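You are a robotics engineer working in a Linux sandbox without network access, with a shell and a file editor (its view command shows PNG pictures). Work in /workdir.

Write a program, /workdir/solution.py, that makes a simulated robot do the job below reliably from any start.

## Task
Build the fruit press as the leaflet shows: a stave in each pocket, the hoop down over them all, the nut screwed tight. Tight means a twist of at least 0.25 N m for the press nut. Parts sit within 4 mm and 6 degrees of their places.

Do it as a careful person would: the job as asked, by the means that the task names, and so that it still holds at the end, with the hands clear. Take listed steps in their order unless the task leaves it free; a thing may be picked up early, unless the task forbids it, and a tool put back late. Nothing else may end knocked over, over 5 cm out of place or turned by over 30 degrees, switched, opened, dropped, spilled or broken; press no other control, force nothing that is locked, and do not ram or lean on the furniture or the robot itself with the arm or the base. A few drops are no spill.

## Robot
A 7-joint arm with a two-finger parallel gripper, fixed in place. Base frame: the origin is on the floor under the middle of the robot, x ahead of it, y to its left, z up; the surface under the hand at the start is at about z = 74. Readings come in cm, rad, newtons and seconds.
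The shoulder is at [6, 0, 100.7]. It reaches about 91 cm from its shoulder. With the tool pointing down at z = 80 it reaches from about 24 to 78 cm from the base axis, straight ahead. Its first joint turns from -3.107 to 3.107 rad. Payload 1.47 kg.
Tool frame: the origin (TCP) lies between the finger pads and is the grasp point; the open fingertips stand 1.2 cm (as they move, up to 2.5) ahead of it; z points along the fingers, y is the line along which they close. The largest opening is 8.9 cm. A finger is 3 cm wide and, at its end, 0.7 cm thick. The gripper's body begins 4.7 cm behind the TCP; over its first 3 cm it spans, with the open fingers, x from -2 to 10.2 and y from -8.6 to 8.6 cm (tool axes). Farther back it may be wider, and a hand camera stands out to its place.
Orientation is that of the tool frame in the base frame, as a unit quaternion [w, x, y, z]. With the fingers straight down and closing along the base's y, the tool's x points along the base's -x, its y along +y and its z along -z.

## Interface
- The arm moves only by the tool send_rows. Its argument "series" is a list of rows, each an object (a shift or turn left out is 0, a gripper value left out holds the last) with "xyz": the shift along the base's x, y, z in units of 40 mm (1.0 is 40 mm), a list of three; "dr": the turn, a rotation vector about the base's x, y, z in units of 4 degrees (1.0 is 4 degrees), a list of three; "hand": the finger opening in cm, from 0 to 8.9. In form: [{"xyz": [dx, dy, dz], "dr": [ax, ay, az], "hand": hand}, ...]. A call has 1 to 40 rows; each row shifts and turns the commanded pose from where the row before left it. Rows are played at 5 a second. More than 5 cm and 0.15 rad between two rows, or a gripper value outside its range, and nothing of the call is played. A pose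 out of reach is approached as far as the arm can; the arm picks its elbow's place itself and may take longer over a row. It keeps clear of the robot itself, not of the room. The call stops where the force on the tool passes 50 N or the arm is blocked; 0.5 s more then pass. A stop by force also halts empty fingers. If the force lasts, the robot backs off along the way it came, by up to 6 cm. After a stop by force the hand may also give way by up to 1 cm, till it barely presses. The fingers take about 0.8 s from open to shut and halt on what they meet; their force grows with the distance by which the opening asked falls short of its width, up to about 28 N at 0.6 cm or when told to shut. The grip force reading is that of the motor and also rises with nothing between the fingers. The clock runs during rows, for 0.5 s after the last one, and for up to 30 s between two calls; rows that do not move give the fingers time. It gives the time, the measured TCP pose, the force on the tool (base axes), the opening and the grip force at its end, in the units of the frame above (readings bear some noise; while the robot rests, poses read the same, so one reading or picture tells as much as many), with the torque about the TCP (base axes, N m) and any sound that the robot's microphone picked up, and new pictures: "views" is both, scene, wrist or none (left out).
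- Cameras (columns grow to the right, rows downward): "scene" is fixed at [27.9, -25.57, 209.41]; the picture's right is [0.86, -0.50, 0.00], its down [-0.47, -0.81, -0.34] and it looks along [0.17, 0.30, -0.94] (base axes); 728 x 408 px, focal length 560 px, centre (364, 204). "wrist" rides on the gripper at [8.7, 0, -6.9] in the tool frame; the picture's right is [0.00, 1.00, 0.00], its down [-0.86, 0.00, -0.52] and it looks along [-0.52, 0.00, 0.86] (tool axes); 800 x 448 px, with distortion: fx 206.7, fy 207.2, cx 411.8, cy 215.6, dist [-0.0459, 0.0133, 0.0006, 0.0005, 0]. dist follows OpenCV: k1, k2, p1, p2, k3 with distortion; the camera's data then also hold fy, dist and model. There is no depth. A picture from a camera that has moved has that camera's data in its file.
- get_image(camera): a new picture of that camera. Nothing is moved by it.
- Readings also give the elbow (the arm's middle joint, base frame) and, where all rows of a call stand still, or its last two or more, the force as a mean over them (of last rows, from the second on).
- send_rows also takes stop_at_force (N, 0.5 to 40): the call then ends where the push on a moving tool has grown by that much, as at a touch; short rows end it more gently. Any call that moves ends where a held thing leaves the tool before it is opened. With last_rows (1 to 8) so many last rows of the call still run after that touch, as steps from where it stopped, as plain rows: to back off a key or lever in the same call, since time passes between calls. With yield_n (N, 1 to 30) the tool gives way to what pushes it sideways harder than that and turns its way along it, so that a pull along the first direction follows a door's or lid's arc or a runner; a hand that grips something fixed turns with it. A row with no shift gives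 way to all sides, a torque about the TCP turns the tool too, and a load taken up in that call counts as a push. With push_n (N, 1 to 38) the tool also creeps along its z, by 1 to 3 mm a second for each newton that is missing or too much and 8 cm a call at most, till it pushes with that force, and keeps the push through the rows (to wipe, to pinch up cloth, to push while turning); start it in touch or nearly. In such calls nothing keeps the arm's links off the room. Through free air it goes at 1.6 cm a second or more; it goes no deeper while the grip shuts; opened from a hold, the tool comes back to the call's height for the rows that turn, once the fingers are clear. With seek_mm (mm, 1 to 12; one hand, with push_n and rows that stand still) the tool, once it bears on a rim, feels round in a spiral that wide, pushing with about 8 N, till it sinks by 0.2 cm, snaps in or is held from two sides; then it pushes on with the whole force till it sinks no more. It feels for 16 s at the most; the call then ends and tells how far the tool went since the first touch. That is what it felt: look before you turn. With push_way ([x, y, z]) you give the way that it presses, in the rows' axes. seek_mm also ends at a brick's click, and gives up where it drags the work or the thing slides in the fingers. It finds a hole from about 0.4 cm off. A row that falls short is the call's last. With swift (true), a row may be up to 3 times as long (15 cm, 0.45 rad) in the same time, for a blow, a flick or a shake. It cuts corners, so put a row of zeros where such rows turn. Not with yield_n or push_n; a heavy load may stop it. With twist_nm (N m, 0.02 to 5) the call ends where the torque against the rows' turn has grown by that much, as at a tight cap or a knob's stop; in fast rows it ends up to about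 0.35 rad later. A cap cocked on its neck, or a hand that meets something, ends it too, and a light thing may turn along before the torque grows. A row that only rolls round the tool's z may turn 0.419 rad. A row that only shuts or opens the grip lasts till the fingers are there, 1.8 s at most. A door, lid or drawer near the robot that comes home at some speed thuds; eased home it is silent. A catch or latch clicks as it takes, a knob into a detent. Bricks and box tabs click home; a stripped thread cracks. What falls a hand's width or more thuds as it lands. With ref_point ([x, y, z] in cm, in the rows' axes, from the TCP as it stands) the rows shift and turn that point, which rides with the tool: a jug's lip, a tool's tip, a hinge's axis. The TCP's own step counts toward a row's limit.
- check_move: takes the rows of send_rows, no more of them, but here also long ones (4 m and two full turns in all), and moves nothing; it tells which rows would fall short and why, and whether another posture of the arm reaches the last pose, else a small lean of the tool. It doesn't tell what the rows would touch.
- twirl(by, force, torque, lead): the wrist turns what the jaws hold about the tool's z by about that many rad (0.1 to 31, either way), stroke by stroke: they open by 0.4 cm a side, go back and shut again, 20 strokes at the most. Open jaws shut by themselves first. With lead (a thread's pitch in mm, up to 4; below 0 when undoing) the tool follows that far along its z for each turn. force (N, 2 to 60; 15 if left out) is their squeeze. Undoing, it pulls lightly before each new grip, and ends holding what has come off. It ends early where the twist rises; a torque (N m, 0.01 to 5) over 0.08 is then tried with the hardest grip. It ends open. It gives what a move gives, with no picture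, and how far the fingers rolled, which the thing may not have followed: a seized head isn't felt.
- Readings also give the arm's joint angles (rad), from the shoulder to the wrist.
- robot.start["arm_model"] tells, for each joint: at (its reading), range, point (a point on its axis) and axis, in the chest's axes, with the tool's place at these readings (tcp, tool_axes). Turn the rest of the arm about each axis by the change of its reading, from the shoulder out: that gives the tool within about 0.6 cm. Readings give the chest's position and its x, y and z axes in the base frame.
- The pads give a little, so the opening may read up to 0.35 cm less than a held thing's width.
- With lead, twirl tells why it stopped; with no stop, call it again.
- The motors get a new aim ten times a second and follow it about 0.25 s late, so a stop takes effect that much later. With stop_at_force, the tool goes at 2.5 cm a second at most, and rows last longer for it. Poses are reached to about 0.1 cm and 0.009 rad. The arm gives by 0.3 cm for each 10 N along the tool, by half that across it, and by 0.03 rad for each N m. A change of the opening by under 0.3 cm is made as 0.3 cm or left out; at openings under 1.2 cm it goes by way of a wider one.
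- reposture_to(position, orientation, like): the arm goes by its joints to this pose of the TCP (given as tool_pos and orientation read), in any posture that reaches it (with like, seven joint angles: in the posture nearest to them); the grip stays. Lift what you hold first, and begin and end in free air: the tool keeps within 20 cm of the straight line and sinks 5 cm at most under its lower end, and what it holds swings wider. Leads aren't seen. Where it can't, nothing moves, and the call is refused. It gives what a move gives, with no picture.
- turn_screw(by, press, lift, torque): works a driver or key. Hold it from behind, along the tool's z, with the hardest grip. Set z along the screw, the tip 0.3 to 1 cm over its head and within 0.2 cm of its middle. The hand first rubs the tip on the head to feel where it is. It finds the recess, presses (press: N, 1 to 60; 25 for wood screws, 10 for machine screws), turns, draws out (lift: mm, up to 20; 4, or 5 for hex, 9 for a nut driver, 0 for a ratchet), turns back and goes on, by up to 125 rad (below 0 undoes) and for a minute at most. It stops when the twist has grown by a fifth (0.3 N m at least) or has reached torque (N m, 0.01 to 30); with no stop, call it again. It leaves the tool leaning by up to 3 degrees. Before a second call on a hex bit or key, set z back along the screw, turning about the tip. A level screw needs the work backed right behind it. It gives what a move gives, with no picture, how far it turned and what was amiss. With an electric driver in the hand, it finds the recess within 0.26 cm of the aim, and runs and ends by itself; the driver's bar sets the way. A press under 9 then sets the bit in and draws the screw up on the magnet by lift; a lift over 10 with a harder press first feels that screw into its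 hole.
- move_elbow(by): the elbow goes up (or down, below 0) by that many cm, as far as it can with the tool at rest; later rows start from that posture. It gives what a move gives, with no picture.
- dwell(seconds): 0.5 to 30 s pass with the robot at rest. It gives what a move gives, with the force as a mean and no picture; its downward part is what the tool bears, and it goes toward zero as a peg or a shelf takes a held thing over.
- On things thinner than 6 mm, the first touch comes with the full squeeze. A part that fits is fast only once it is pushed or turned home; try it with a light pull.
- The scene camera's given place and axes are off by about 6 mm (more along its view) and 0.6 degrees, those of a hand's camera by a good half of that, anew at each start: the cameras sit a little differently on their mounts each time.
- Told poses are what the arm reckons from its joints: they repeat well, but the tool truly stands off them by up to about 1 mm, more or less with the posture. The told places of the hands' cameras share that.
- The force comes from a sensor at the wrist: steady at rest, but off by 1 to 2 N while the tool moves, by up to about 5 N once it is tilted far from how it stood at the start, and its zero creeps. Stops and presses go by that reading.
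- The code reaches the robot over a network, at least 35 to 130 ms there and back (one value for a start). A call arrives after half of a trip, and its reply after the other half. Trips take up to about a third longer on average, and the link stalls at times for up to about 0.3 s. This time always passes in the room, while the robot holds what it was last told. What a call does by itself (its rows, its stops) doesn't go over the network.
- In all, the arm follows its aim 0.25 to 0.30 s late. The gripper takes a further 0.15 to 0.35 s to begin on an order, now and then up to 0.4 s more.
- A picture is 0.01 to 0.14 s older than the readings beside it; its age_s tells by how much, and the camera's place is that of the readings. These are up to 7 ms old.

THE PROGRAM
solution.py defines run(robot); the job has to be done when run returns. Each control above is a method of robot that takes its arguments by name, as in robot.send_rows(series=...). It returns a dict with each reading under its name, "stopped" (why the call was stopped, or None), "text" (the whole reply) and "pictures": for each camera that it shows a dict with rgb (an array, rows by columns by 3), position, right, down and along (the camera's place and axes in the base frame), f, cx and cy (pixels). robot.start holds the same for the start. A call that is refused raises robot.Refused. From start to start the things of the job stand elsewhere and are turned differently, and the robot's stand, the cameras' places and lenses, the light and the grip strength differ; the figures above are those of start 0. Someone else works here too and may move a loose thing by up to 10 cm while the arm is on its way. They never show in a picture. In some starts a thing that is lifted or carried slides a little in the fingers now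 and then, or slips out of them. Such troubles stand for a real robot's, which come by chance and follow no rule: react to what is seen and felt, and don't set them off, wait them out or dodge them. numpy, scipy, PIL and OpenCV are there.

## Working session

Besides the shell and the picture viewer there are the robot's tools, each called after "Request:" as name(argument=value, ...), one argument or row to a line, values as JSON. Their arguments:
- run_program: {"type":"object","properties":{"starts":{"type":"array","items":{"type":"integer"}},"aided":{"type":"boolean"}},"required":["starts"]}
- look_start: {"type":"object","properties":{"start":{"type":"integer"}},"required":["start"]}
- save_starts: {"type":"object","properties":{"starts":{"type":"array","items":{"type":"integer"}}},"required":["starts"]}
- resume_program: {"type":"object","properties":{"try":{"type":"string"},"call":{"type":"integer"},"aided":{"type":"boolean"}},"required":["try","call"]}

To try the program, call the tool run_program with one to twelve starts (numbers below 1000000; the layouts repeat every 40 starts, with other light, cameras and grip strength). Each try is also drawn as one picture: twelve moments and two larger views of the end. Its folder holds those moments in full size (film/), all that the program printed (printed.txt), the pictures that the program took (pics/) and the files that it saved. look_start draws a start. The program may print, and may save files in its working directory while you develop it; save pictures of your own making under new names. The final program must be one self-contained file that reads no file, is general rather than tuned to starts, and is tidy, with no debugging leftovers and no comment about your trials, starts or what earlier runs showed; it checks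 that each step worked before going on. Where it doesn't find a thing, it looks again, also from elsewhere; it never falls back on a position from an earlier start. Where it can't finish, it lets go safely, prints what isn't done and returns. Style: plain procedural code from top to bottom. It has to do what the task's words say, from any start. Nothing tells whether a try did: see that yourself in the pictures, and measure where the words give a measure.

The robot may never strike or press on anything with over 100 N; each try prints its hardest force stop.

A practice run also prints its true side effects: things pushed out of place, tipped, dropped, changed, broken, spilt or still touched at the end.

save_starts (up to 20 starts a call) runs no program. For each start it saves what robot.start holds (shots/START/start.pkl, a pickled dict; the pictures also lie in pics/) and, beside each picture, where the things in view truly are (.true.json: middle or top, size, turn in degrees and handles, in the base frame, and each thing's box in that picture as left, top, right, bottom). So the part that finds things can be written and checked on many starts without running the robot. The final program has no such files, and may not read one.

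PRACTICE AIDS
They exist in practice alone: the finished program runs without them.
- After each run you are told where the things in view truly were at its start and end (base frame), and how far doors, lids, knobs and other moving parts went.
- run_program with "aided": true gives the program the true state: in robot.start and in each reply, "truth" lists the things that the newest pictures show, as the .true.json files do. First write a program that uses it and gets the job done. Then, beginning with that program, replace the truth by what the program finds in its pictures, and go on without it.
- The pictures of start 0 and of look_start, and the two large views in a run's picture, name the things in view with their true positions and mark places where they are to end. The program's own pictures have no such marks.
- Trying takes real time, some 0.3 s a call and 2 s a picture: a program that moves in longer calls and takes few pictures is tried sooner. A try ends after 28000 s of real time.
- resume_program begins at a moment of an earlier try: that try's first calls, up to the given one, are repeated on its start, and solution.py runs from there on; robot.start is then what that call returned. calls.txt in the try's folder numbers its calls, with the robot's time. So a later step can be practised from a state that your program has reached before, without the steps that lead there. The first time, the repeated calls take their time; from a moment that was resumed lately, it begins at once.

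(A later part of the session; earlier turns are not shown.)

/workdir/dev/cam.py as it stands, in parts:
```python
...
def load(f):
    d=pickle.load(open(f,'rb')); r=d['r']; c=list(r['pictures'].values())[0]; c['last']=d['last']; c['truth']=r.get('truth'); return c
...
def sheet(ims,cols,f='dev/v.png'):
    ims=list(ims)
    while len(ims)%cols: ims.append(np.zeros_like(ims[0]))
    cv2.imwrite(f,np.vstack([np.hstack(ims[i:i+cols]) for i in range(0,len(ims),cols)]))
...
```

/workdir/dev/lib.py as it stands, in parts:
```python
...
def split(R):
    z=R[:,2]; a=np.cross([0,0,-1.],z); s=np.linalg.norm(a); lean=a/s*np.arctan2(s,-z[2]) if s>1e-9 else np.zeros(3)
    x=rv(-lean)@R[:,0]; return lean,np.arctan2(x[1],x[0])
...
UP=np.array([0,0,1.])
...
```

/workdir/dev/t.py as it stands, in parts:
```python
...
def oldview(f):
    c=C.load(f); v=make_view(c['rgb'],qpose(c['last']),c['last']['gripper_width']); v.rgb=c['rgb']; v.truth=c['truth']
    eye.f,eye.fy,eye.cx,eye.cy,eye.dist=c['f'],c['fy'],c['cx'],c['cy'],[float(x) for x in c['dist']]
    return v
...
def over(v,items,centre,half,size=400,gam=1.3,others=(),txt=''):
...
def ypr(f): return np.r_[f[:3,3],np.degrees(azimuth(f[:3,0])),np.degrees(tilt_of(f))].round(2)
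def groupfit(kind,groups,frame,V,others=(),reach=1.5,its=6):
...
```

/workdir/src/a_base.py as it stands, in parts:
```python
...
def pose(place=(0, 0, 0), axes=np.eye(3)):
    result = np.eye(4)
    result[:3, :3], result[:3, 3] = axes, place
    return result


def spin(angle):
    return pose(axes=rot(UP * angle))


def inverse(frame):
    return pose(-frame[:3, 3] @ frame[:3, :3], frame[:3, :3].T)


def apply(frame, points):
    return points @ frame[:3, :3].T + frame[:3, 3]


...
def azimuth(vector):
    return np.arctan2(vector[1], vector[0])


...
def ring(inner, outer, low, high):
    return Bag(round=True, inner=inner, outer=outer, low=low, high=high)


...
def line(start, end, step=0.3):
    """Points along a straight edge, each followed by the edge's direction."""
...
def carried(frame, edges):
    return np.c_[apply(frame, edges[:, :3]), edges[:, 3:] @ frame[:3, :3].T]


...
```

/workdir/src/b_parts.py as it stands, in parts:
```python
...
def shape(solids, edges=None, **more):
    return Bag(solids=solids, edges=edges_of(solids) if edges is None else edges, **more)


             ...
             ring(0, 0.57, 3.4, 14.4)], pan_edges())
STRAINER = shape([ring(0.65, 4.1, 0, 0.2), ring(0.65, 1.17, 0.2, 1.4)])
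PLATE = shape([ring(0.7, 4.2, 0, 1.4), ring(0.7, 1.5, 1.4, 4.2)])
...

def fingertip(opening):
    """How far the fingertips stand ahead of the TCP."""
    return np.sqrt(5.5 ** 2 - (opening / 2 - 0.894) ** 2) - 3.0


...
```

View /workdir/dev/v.png

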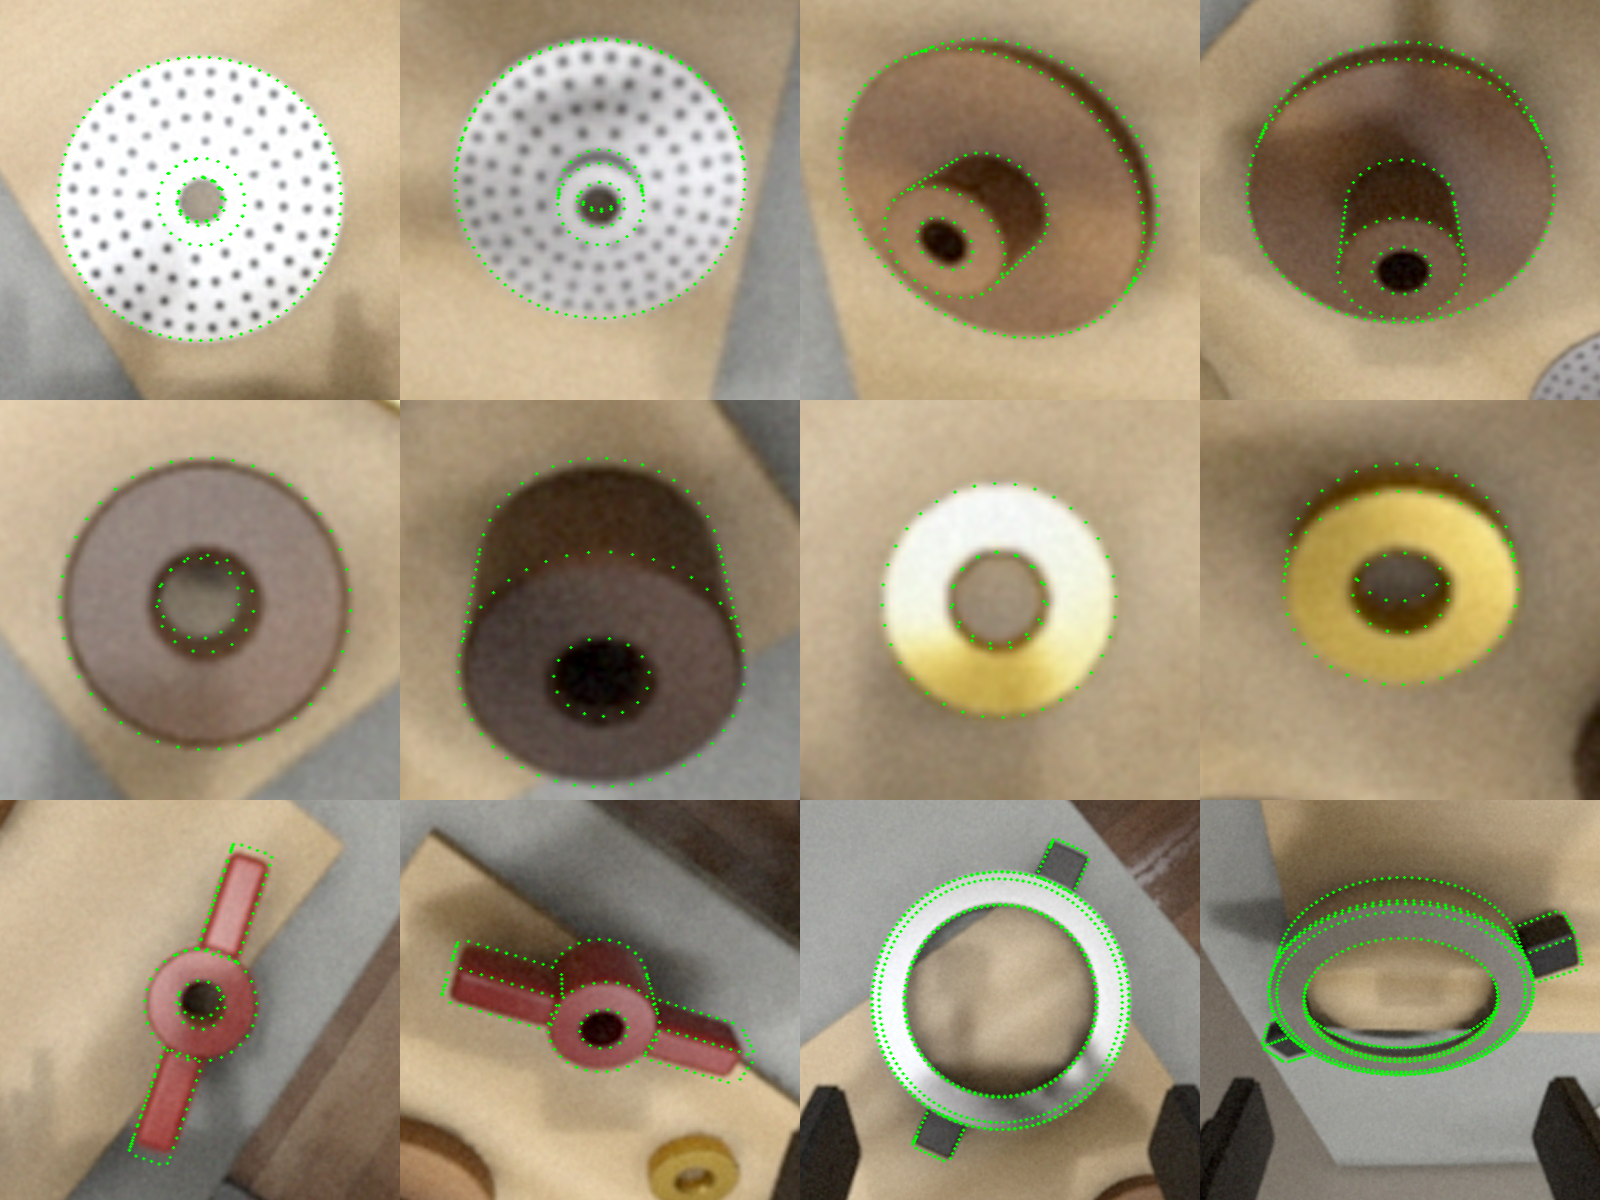

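```bash
cd /workdir; cat > /tmp/a.py <<'E'
exec(open('/workdir/dev/t.py').read())
fs=sorted(glob.glob('runs/006_start4/*.pkl'))
V=[oldview(f) for f in fs]
eye.mount=np.load('dev/M4.npy')
FL=(1,1,1e-4,1e-4,1e-4,.3)
def both(e): return np.vstack([e,carried(spin(np.pi),e)])
def wing(x,y,z,x0=1.7): return both(np.vstack([line((x0,y,z),(x,y,z),.25),line((x0,-y,z),(x,-y,z),.25),line((x,-y,z),(x,y,z),.25)]))
for name,kind,i0,xy,yaw,G in (
 ('strainer',STRAINER,30,(59.1,7.1),0,dict(d=(circle,4.1,.15),hub=(circle,1.17,1.4),hubl=(circle,1.2,.25),hole=(circle,.7,1.4))),
 ('plate',PLATE,35,(67.8,-2.6),0,dict(d=(circle,4.15,1.4),dl=(circle,4.2,0),hub=(circle,1.45,4.2),hubl=(circle,1.53,1.42),hole=(circle,.66,4.2))),
 ('spacer',SPACER,40,(51.1,2.2),0,dict(d=(circle,2.05,3.2),dl=(circle,2.1,0),hole=(circle,.78,3.2))),
 ('washer',WASHER,45,(56,-1.7),0,dict(d=(circle,1.7,.8),dl=(circle,1.7,0),hole=(circle,.75,.8))),
 ('nut',NUT,50,(58.4,-10.4),-30,dict(d=(circle,1.5,2.4),dl=(circle,1.5,0),hole=(circle,.62,2.4),wt=(wing,4.2,.45,2.3),wl=(wing,4.2,.5,.8))),
 ('hoop',HOOP,55,(80.7,6.8),-20,dict(d=(circle,6.35,1.8),dl=(circle,6.35,0),hole=(circle,4.75,1.8),il=(circle,6.0,0),lt=(lambda x,y,z:wing(x,y,z,6.6),8.4,.95,1.7),ll=(lambda x,y,z:wing(x,y,z,6.6),8.4,1,.2)))):
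    p,s=fit(kind,pose((*xy,75))@spin(np.radians(yaw)),V[i0:i0+5],FL); print(name,ypr(p),s)
    k=Bag(solids=[ring(s.inner+.1,s.outer-.1,s.low+.1,s.high-.1) if s.round else Bag(round=False,low=s.low+.25,high=s.high-.25) for s in kind.solids])
    groupfit(k,G,p,V[i0:i0+5],reach=2,its=10)
lat=[(i*4.5,j*6.4) for i in (-1,0,1) for j in (-1,0,1)]+[(9,0)]
RACK=shape([box((x-.5,x+.5),(y-1.3,y+1.3),(1.4,7.6)) for x,y in lat])
r,s=fit(RACK,pose((24.9,38.2,75))@spin(np.radians(48)),V[23:30],FL); print(ypr(r),s)
F=[]
for x,y in lat:
    oth=[Bag(kind=STAVE,pose=r@pose((a,b,0))) for a,b in lat if (a,b)!=(x,y)]
    k=shape([box((-.5,.5),(-1.3,1.3),(1.4,7.6))])
    p,s=fit(k,r@pose((x,y,0)),V[23:30],FL,oth); print(ypr(inverse(r)@p),round(s,2),[ (ypr(inverse(p)@fit(k,p,[v],(.3,.3,1e-4,1e-4,1e-4,1e-4),oth)[0])[:2]) for v in V[23:28]])
ims=[over(V[i],[(RACK,r)],r[:3,3]+UP*5+r[:3,0]*2,11,800) for i in (24,26)]
for f in sorted(glob.glob('runs/007_start4/*.pkl'))[-4:-1:2]:
    v=oldview(f); k=shape(v.hand); v2=Bag(**vars(v)); v2.hand=[]
    ims.append(over(v2,[(k,v.tool)],v.tool[:3,3],9,800,2.2))
C.sheet(ims,2)
E
python3 /tmp/a.py
```

```text
strainer [59.08  7.09 75.   -0.3   0.  ] 0.6996194
d [4.106 0.222] clear 0.92 mad 0.28 429
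hub [1.147 1.381] clear 0.68 mad 0.34 91
hubl [1.203 0.248] clear 0.63 mad 0.43 59
hole [0.596 1.403] clear 0.98 mad 0.19 60
plate [67.75 -2.63 75.   -0.27  0.  ] 0.8092789
d [4.174 1.352] clear 0.92 mad 0.32 418
dl [4.192 0.13 ] clear 0.93 mad 0.32 200
hub [1.475 4.147] clear 0.8 mad 0.6 140
hubl [1.471 1.412] clear 0.88 mad 0.2 85
hole [0.593 4.227] clear 0.98 mad 0.25 60
spacer [51.11  2.16 75.   -0.    0.  ] 0.79347855
d [2.091 3.046] clear 0.86 mad 0.4 201
dl [2.077 0.128] clear 0.95 mad 0.3 93
hole [0.814 3.213] clear 0.82 mad 0.26 80
washer [55.98 -1.74 75.   -0.    0.  ] 0.7752007
d [1.668 0.772] clear 0.89 mad 0.27 171
dl [1.718 0.08 ] clear 0.93 mad 0.25 119
hole [0.751 0.804] clear 0.9 mad 0.23 75
nut [ 58.36 -10.43  75.   -30.15   0.  ] 0.58542407
d [1.483 2.311] clear 0.87 mad 0.47 147
dl [1.47  0.047] clear 0.76 mad 0.35 65
hole [0.592 2.39 ] clear 0.97 mad 0.18 60
wt [4.125 0.516 2.301] clear 0.92 mad 0.41 234
wl [4.178 0.532 0.939] clear 0.87 mad 0.26 135
hoop [ 80.66   6.74  75.   -19.84   0.  ] 0.7078303
d [6.376 1.863] clear 0.91 mad 0.19 644
dl [6.374 0.027] clear 0.73 mad 0.24 115
hole [4.75  1.775] clear 0.95 mad 0.53 490
il [6.135 0.091] clear 0.9 mad 0.1 86
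lt [8.373 1.07  1.599] clear 0.96 mad 0.27 228
ll [8.413 1.125 0.485] clear 0.81 mad 0.49 122
[24.95 38.14 75.   48.34  0.  ] 0.6282142
[-4.5  -6.4  -0.   -1.08  0.  ] 0.6 [array([-0.04, -0.17]), array([ 0.05, -0.07]), array([-0.02, -0.  ]), array([-0.03, -0.03]), array([0.03, 0.01])]
[-4.46 -0.01 -0.   -2.55  0.  ] 0.63 [array([-0.08,  0.02]), array([ 0.05, -0.02]), array([-0.02, -0.09]), array([-0.09, -0.12]), array([-0.01,  0.03])]
[-4.51  6.34 -0.    4.57  0.  ] 0.57 [array([-0.06,  0.07]), array([ 0.01, -0.09]), array([ 0.02, -0.01]), array([0.01, 0.02]), array([ 0.01, -0.08])]
[ 0.   -6.45 -0.   -0.81  0.  ] 0.61 [array([ 0.02, -0.01]), array([ 0.02, -0.04]), array([-0.01,  0.06]), array([-0.04,  0.02]), array([-0.01, -0.01])]
[ 0.   -0.01 -0.    0.12  0.  ] 0.61 [array([-0.07, -0.02]), array([0.06, 0.05]), array([0.02, 0.07]), array([-0.05,  0.07]), array([ 0.04, -0.13])]
[-0.02  6.4  -0.    0.94  0.  ] 0.6 [array([ 0.01, -0.01]), array([-0.02, -0.04]), array([0.03, 0.02]), array([ 0., -0.]), array([-0.02, -0.1 ])]
[ 4.48 -6.45 -0.   -1.56  0.  ] 0.62 [array([-0.02, -0.1 ]), array([0.04, 0.04]), array([-0.04, -0.12]), array([ 0.01, -0.05]), array([0.01, 0.01])]
[ 4.52 -0.04 -0.    0.48  0.  ] 0.65 [array([0.04, 0.01]), array([-0.03,  0.03]), array([-0.04, -0.  ]), array([ 0.01, -0.03]), array([-0.05, -0.05])]
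[ 4.44  6.38 -0.   -3.32  0.  ] 0.58 [array([0.02, 0.09]), array([0.09, 0.04]), array([-0.02, -0.05]), array([-0.01,  0.05]), array([-0.01, -0.13])]
[ 9.01  0.01 -0.    0.11  0.  ] 0.72 [array([-0.02, -0.01]), array([0.03, 0.02]), array([0.  , 0.03]), array([-0.07, -0.06]), array([-0.02, -0.04])]Traceback (most recent call last):
  File "/tmp/a.py", line 28, in <module>
    v=oldview(f); k=shape(v.hand); v2=Bag(**vars(v)); v2.hand=[]
  File "<string>", line 10, in oldview
KeyError: 'fy'
```

View /workdir/dev/v.png

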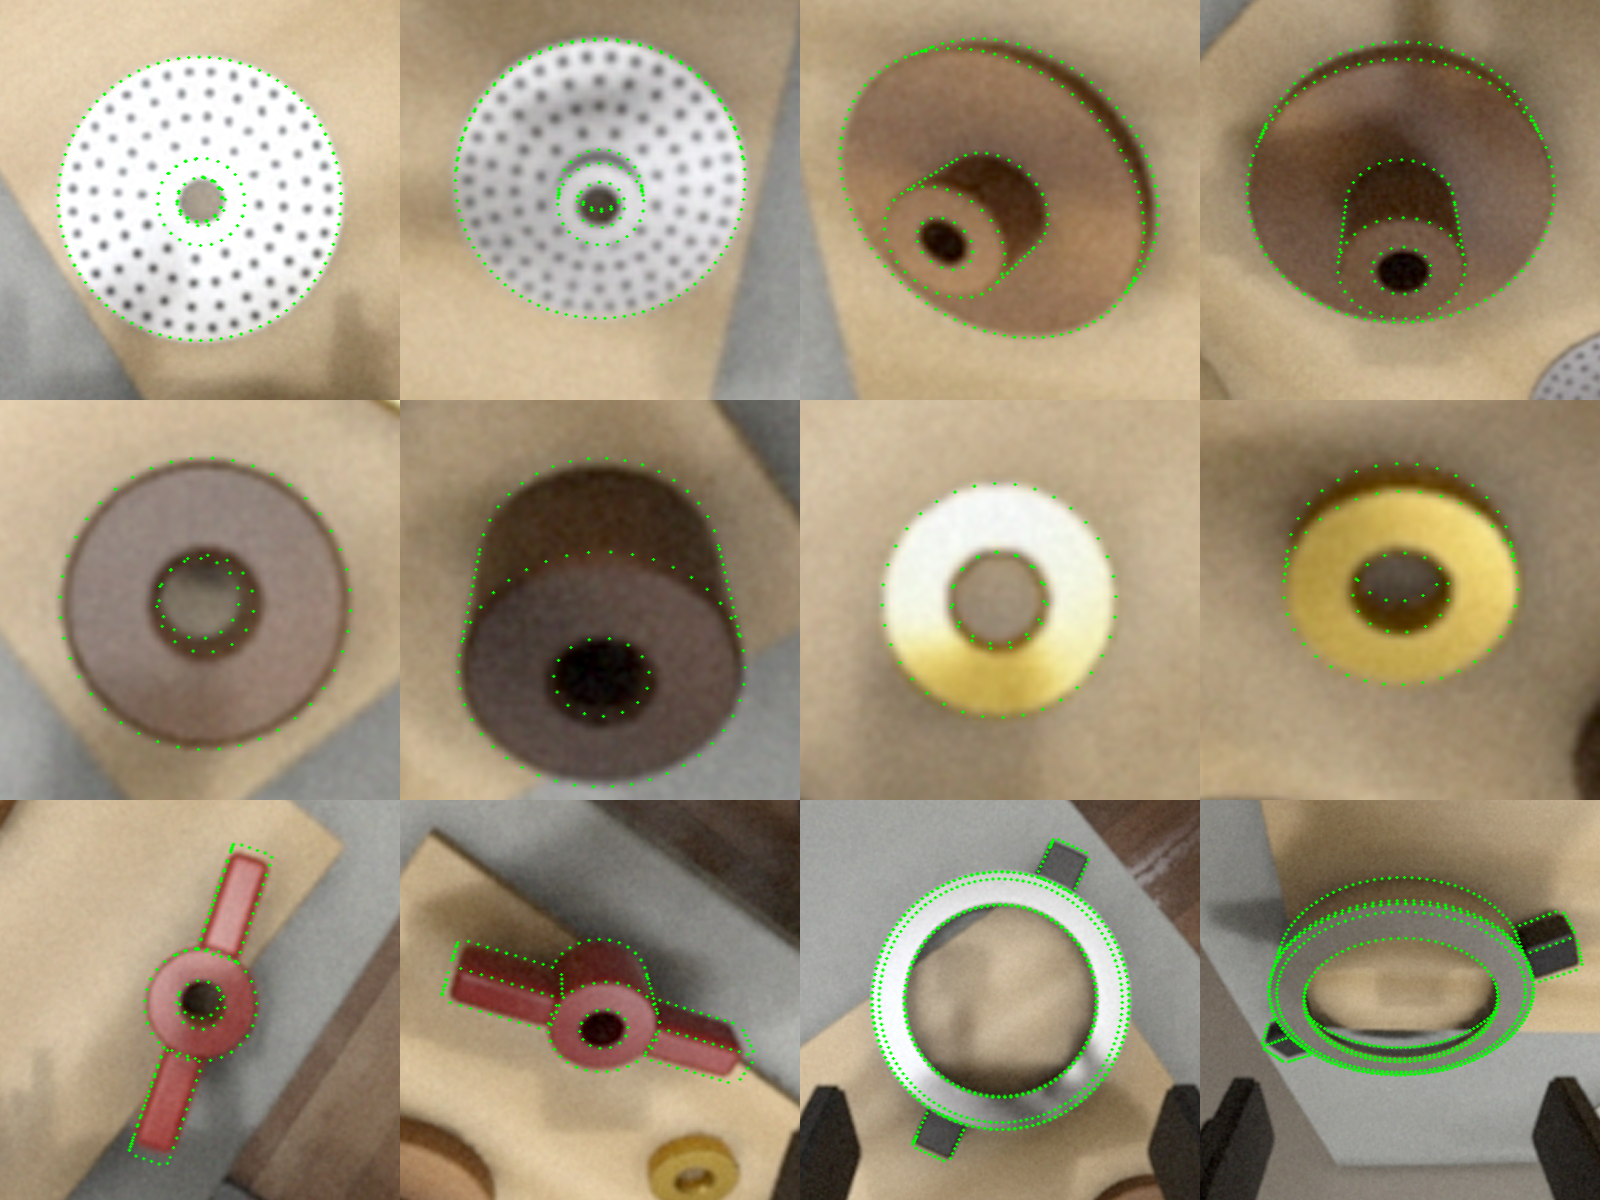

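```bash
cd /workdir; python3 - <<'E'
s=open('src/b_parts.py').read()
a=s.index('STRAINER ='); b=s.index('\n\ndef fingertip')
s=s[:a]+'''STRAINER = shape([ring(0.6, 4.1, 0.05, 0.22), ring(0.6, 1.17, 0.22, 1.4)])
PLATE = shape([ring(0.6, 4.18, 0.1, 1.37), ring(0.6, 1.48, 1.37, 4.18)])
SPACER = shape([ring(0.8, 2.09, 0.1, 3.1)])
WASHER = shape([ring(0.75, 1.69, 0.04, 0.78)])
NUT = shape([ring(0.6, 1.48, 0.05, 2.36), box((1.4, 4.15), (-0.52, 0.52), (0.92, 2.3)), box((-4.15, -1.4), (-0.52, 0.52), (0.92, 2.3))])
HOOP = shape([ring(6.13, 6.37, 0, 1.76), ring(4.75, 6.37, 1.6, 1.82), box((6.3, 8.4), (-1.1, 1.1), (0.4, 1.6)), box((-8.4, -6.3), (-1.1, 1.1), (0.4, 1.6))])
STAVE = shape([box((-0.48, 0.48), (-1.27, 1.27), (0.03, 7.57))])
'''+s[b:]
open('src/b_parts.py','w').write(s)
E
ls runs/007_start4/*.pkl | tr '\n' ' '
cat > /tmp/a.py <<'E'
exec(open('/workdir/dev/t.py').read())
fs=sorted(glob.glob('runs/006_start4/*.pkl'))
V=[oldview(f) for f in fs[23:30]]
eye.mount=np.load('dev/M4.npy')
FL=(1,1,1e-4,1e-4,1e-4,.3)
lat=[(i*4.5,j*6.4) for i in (-1,0,1) for j in (-1,0,1)]+[(9,0)]
RACK=shape([box((x-.5,x+.5),(y-1.3,y+1.3),(1.4,7.6)) for x,y in lat])
r,s=fit(RACK,pose((24.9,38.2,75))@spin(np.radians(48)),V,FL); print(ypr(r),s)
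k=Bag(solids=[Bag(round=False,low=s.low+.15,high=s.high-.15) for s in RACK.solids])
def rep(e): return np.vstack([carried(pose((x,y,0))@spin(a),e) for x,y in lat for a in (0,np.pi)])
groupfit(k,dict(vert=(lambda x,y:rep(np.vstack([line((x,y,2),(x,y,7.3)),line((x,-y,2),(x,-y,7.3))])),.5,1.3),
 long=(lambda x,z:rep(line((x,-1.1,z),(x,1.1,z))),.5,7.6),short=(lambda y,z:rep(line((-.4,y,z),(.4,y,z))),1.3,7.6),
 sock=(lambda x,z:rep(line((x,-1.4,z),(x,1.4,z))),.95,1.4),sock2=(lambda y,z:rep(line((-.8,y,z),(.8,y,z))),1.75,1.4)),r,V,reach=2,its=10)
ims=[over(V[i],[(RACK,r)],r[:3,3]+UP*5+r[:3,0]*2,11,800) for i in (1,3)]
for f in ['runs/010_start4/000_hover.pkl',fs[50]]:
    v=oldview(f); k=shape(v.hand); v2=Bag(**vars(v)); v2.hand=[]
    ims.append(over(v2,[(k,v.tool)],v.tool[:3,3],9,800,2.2))
C.sheet(ims,2)
E
python3 /tmp/a.py
```

```text
runs/007_start4/000_hand0.pkl runs/007_start4/001_hand1.0.pkl runs/007_start4/002_hand2.2.pkl runs/007_start4/003_hand4.2.pkl runs/007_start4/004_hand6.pkl runs/007_start4/005_hand8.9.pkl runs/007_start4/006_side.pkl runs/007_start4/007_side.pkl runs/007_start4/008_side.pkl runs/007_start4/009_side.pkl [24.95 38.14 75.   48.34  0.  ] 0.6282142
vert [0.412 1.231] clear 0.84 mad 0.5 3184
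long [0.437 7.527] clear 0.94 mad 0.51 955
short [1.231 7.528] clear 0.93 mad 0.56 409
sock [1.037 1.564] clear 0.84 mad 0.42 730
sock2 [1.563 1.465] clear 0.82 mad 0.98 431
```

View /workdir/dev/v.png

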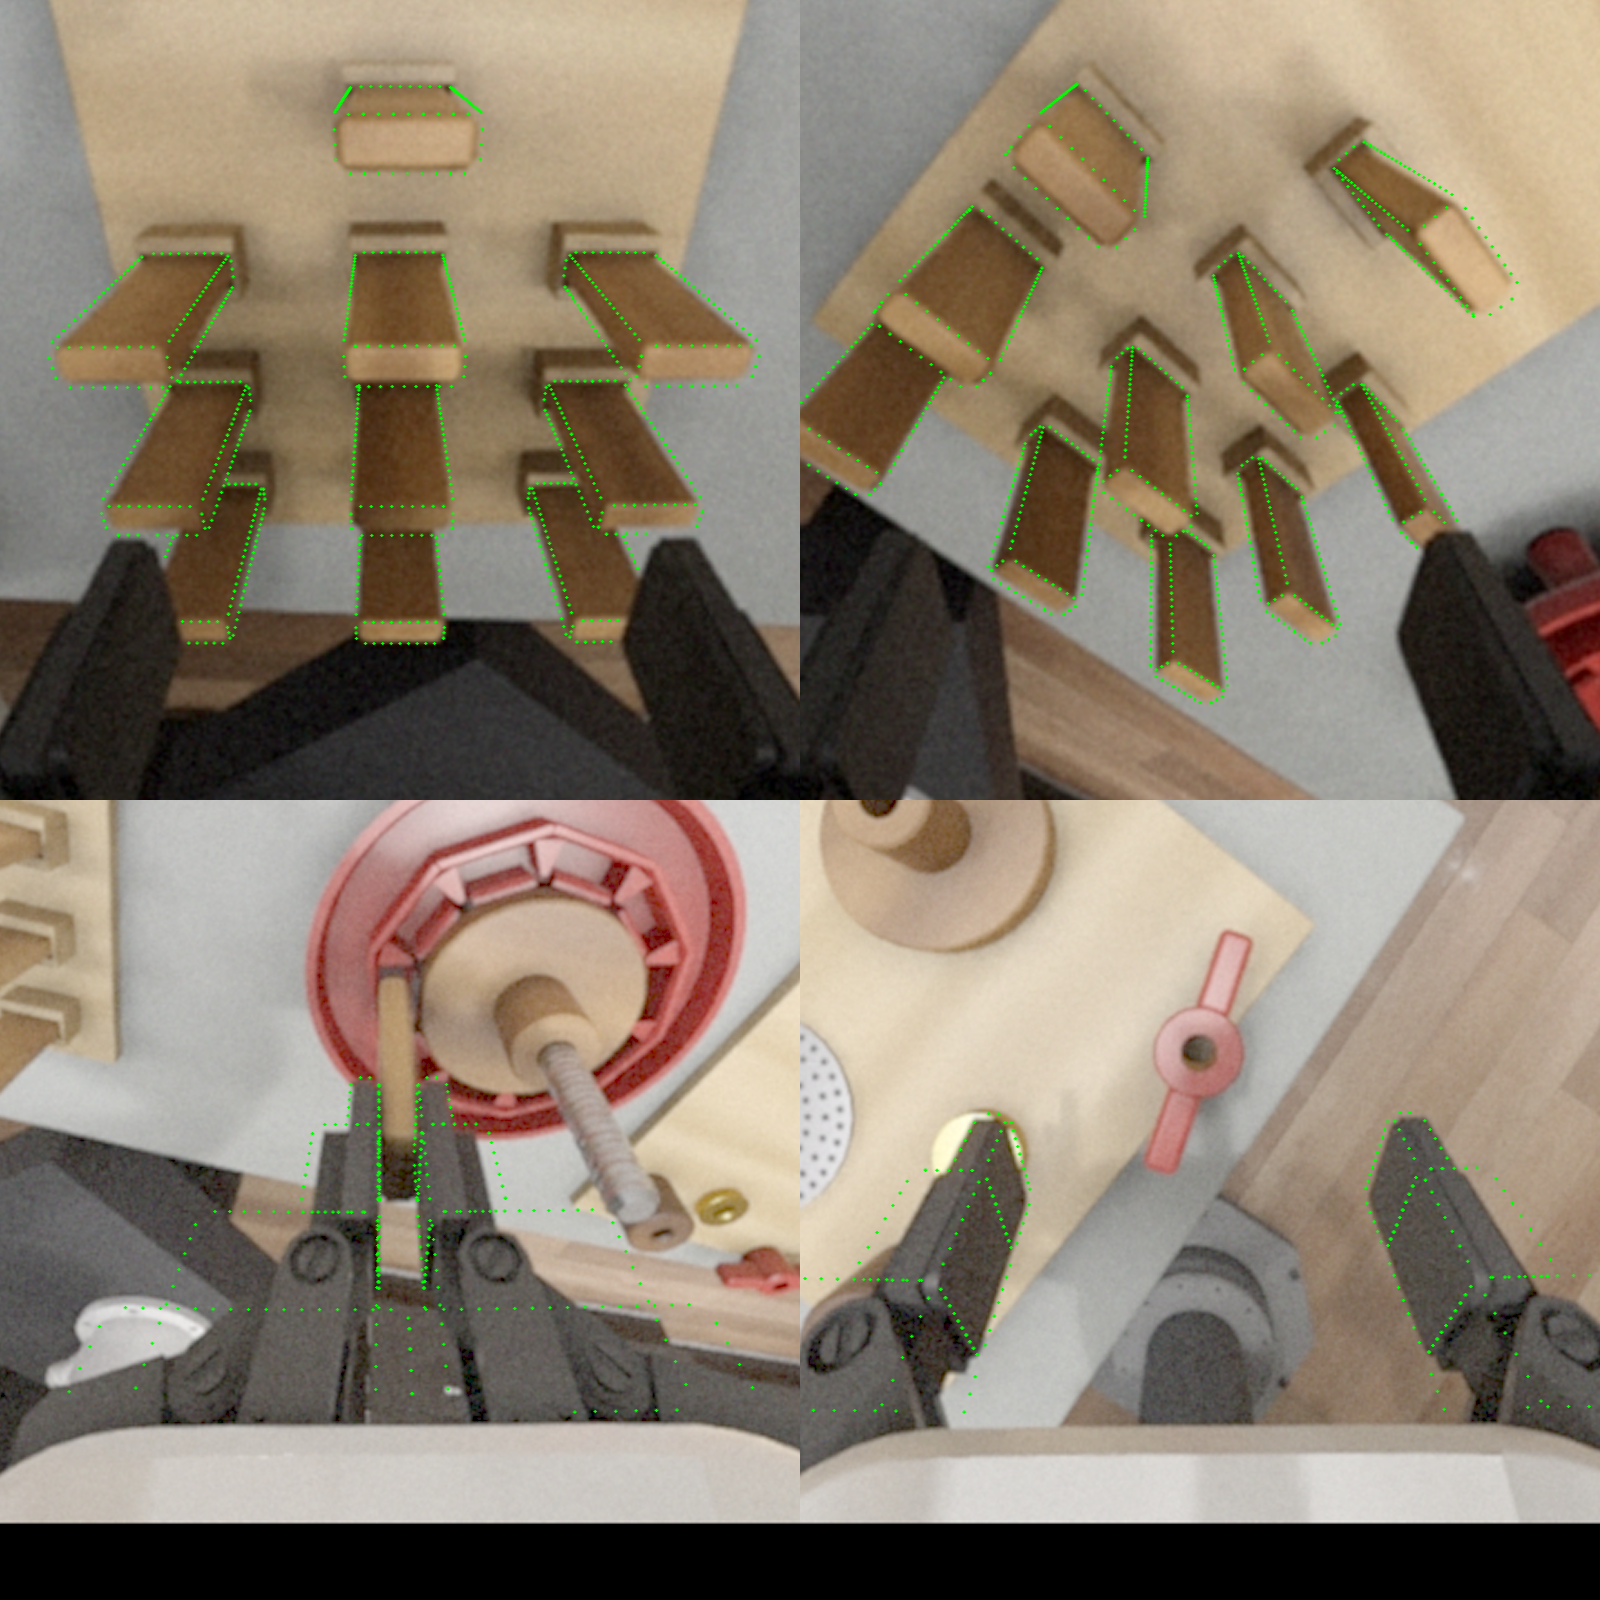

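```bash
cd /workdir; df -h . | tail -1; ls runs/010_start4/pics | head -4; cat > /tmp/a.py <<'E'
exec(open('/workdir/dev/t.py').read())
fs=sorted(glob.glob('runs/006_start4/*.pkl'))
V=[oldview(f) for f in fs[23:30]]
eye.mount=np.load('dev/M4.npy')
r=pose((24.95,38.14,75))@spin(np.radians(48.34))
k=Bag(solids=[box((-7,16),(-8,8),(-.9,-.1))])
groupfit(k,dict(a=(lambda x:line((x,-7,0),(x,7,0)),-8.5),b=(lambda x:line((x,-7,0),(x,7,0)),18.),c=(lambda y:line((-5,y,0),(15,y,0)),9.3),d=(lambda y:line((-5,y,0),(15,y,0)),-9.3)),r,V[:1],reach=8,its=10)
import json
for s in range(40):
    T={};st=set()
    for c in ('scene','wrist'):
        for t in json.load(open(f'shots/{s}/pics/000_{c}.true.json'))['things']:
            if t['name']=='stave': st.add(tuple(t['centre'])); y=t['yaw']
            else: T[t['name']]=t
    P=np.array(sorted(st)); f=pose(P.mean(0))@spin(np.radians(y)); L=apply(inverse(f),P)
    pan=np.array(T['press pan']['centre'])-[6,0,0]; b=azimuth(pan); g=inverse(pose(pan+[6,0,0])@spin(b))
    print(s,len(st),np.ptp(L,0)[:2].round(1),'pan',int(np.hypot(*pan[:2])),'rack',apply(g,P.mean(0))[:2].round(),' '.join(f"{k.split()[-1][:4]}{np.hypot(t['centre'][0]-6,t['centre'][1]):.0f}/{t['tilt']}{apply(g,np.array(t['centre']))[:2].round().astype(int)}" for k,t in T.items() if k.split()[-1] in('hoop','washer','nut','block')))
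E
python3 /tmp/a.py
```

```text
/dev/vda        252G  1.8G   80G   3% /
000_scene.json
000_scene.png
000_wrist.json
000_wrist.png
a [-7.449] clear 0.83 mad 0.3 47
b [19.325] clear 0.89 mad 0.11 47
c [9.377] clear 0.87 mad 0.04 66
d [-9.44] clear 0.86 mad 0.15 66
0 10 [13.5 12.9] pan 56 rack [-27.  22.] hoop72/0[ 13 -18] bloc53/0[-10 -26] wash59/0[ -5 -30]
1 10 [13.5 12.8] pan 55 rack [-13.  20.] hoop75/0[ 12 -33] bloc45/24[-14 -19] wash54/0[-11 -29]
2 10 [13.5 12.9] pan 44 rack [-7. 22.] hoop81/0[ 33 -24] bloc53/24[  1 -26] wash61/0[  8 -29]
3 10 [13.5 12.9] pan 40 rack [-12.  26.] hoop70/0[ 27 -17] bloc46/18[ -1 -24] wash55/0[  8 -26]
4 10 [13.6 12.9] pan 48 rack [-13.  24.] hoop75/0[ 19 -31] bloc45/0[ -9 -20] wash50/0[ -6 -26]
5 10 [13.5 12.9] pan 48 rack [-10.  23.] hoop78/0[ 21 -34] bloc46/0[-10 -24] wash49/23[-12 -33]
6 10 [13.5 12.8] pan 55 rack [-8. 23.] hoop86/0[ 28 -22] bloc63/18[  4 -21] wash69/0[  7 -29]
7 10 [13.5 12.9] pan 46 rack [-12.  24.] hoop68/0[ 17 -23] bloc46/0[ -6 -21] wash53/0[ -4 -31]
8 10 [13.6 12.9] pan 66 rack [-21.  23.] hoop85/0[ 17 -18] bloc64/0[ -6 -22] wash69/0[ -3 -28]
9 10 [13.6 12.9] pan 57 rack [-12.  27.] hoop77/0[ 16 -24] bloc53/22[ -7 -18] wash82/0[ 15 -38]
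10 10 [13.4 12.9] pan 46 rack [-10.  27.] hoop73/0[ 16 -39] bloc43/0[-10 -23] wash51/0[ -8 -34]
11 10 [13.6 12.9] pan 61 rack [-13.  24.] hoop77/0[ 10 -28] bloc53/0[-16 -25] wash59/27[-15 -35]
12 10 [13.5 12.8] pan 46 rack [-16.  24.] hoop80/0[ 29 -26] bloc48/18[ -2 -20] wash68/0[ 20 -14]
13 10 [13.6 12.8] pan 57 rack [-16.  23.] hoop77/0[ 14 -28] bloc49/19[-13 -19] wash53/0[-14 -29]
14 10 [13.5 12.8] pan 50 rack [-24.  18.] hoop70/0[ 17 -18] bloc47/20[ -8 -21] wash54/0[ -5 -27]
15 10 [13.5 12.9] pan 45 rack [-8. 25.] hoop68/0[ 16 -28] bloc47/0[ -7 -28] wash63/30[ -5 -48]
16 10 [13.5 12.8] pan 52 rack [-20.  22.] hoop71/0[ 15 -24] bloc50/0[ -8 -23] wash56/0[ -6 -32]
17 10 [13.5 12.9] pan 51 rack [-16.  22.] hoop71/0[ 17 -23] bloc46/27[-11 -22] wash58/31[ -6 -36]
18 10 [13.5 12.8] pan 59 rack [-15.  25.] hoop87/0[ 21 -33] bloc61/0[ -3 -25] wash62/0[ -7 -33]
19 10 [13.5 12.9] pan 61 rack [-19.  22.] hoop83/0[ 14 -34] bloc50/19[-17 -21] wash59/0[-12 -32]
20 10 [13.6 12.9] pan 57 rack [-10.  30.] hoop75/0[ 13 -24] bloc52/0[-10 -21] wash55/0[ -9 -27]
21 10 [13.5 12.8] pan 39 rack [-14.  23.] hoop67/0[ 26 -16] bloc49/0[  5 -22] wash52/28[  3 -30]
22 10 [13.5 12.8] pan 60 rack [-14.  25.] hoop75/0[ 10 -24] bloc52/0[-14 -24] wash58/0[-11 -31]
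23 10 [13.6 12.9] pan 47 rack [-6. 25.] hoop76/0[ 23 -27] bloc48/0[ -4 -20] wash55/0[ -2 -29]
24 10 [13.4 12.9] pan 45 rack [-6. 24.] hoop75/0[ 24 -27] bloc47/0[ -4 -20] wash51/25[ -5 -31]
25 10 [13.6 12.9] pan 46 rack [-11.  26.] hoop83/0[ 34 -18] bloc50/17[  1 -17] wash61/0[  9 -25]
26 10 [13.5 12.8] pan 53 rack [-8. 28.] hoop80/0[ 20 -33] bloc47/24[-13 -25] wash56/0[ -8 -31]
27 10 [13.5 12.9] pan 67 rack [-14.  24.] hoop81/0[  9 -27] bloc59/0[-14 -25] wash64/0[-12 -32]
28 10 [13.6 12.9] pan 59 rack [-20.  24.] hoop87/0[ 23 -25] bloc55/0[ -9 -24] wash64/0[ -4 -31]
29 10 [13.6 12.9] pan 51 rack [-9. 29.] hoop83/0[ 26 -32] bloc49/21[ -6 -20] wash52/0[ -7 -28]
30 10 [13.5 12.9] pan 46 rack [-20.  22.] hoop77/0[ 30 -10] bloc61/0[ 10 -22] wash68/0[ 16 -27]
31 10 [13.6 12.9] pan 45 rack [-15.  22.] hoop68/0[ 20 -19] bloc48/0[ -3 -22] wash75/0[ 22 -31]
32 10 [13.6 12.9] pan 49 rack [-21.  23.] hoop76/0[ 20 -33] bloc48/0[-11 -28] wash62/0[ -1 -39]
33 10 [13.5 12.9] pan 48 rack [-19.  21.] hoop72/0[ 22 -18] bloc66/0[ 12 -28] wash52/37[ -4 -26]
34 10 [13.5 12.9] pan 54 rack [-9. 26.] hoop79/0[ 22 -24] bloc55/0[ -4 -23] wash82/0[ 18 -39]
35 10 [13.5 12.8] pan 43 rack [-11.  23.] hoop76/0[ 27 -30] bloc43/30[ -5 -19] wash68/0[ 23 -14]
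36 10 [13.5 12.9] pan 57 rack [-5. 24.] hoop82/0[ 22 -21] bloc59/0[ -1 -20] wash60/31[ -4 -27]
37 10 [13.5 12.9] pan 46 rack [-14.  22.] hoop76/0[ 23 -31] bloc46/0[ -8 -26] wash54/28[ -7 -36]
38 10 [13.5 12.8] pan 47 rack [-13.  23.] hoop82/0[ 33 -20] bloc54/0[  3 -21] wash60/0[  6 -27]
39 10 [13.5 12.8] pan 50 rack [-17.  24.] hoop76/0[ 20 -30] bloc48/0[-10 -27] wash56/0[ -6 -34]
```

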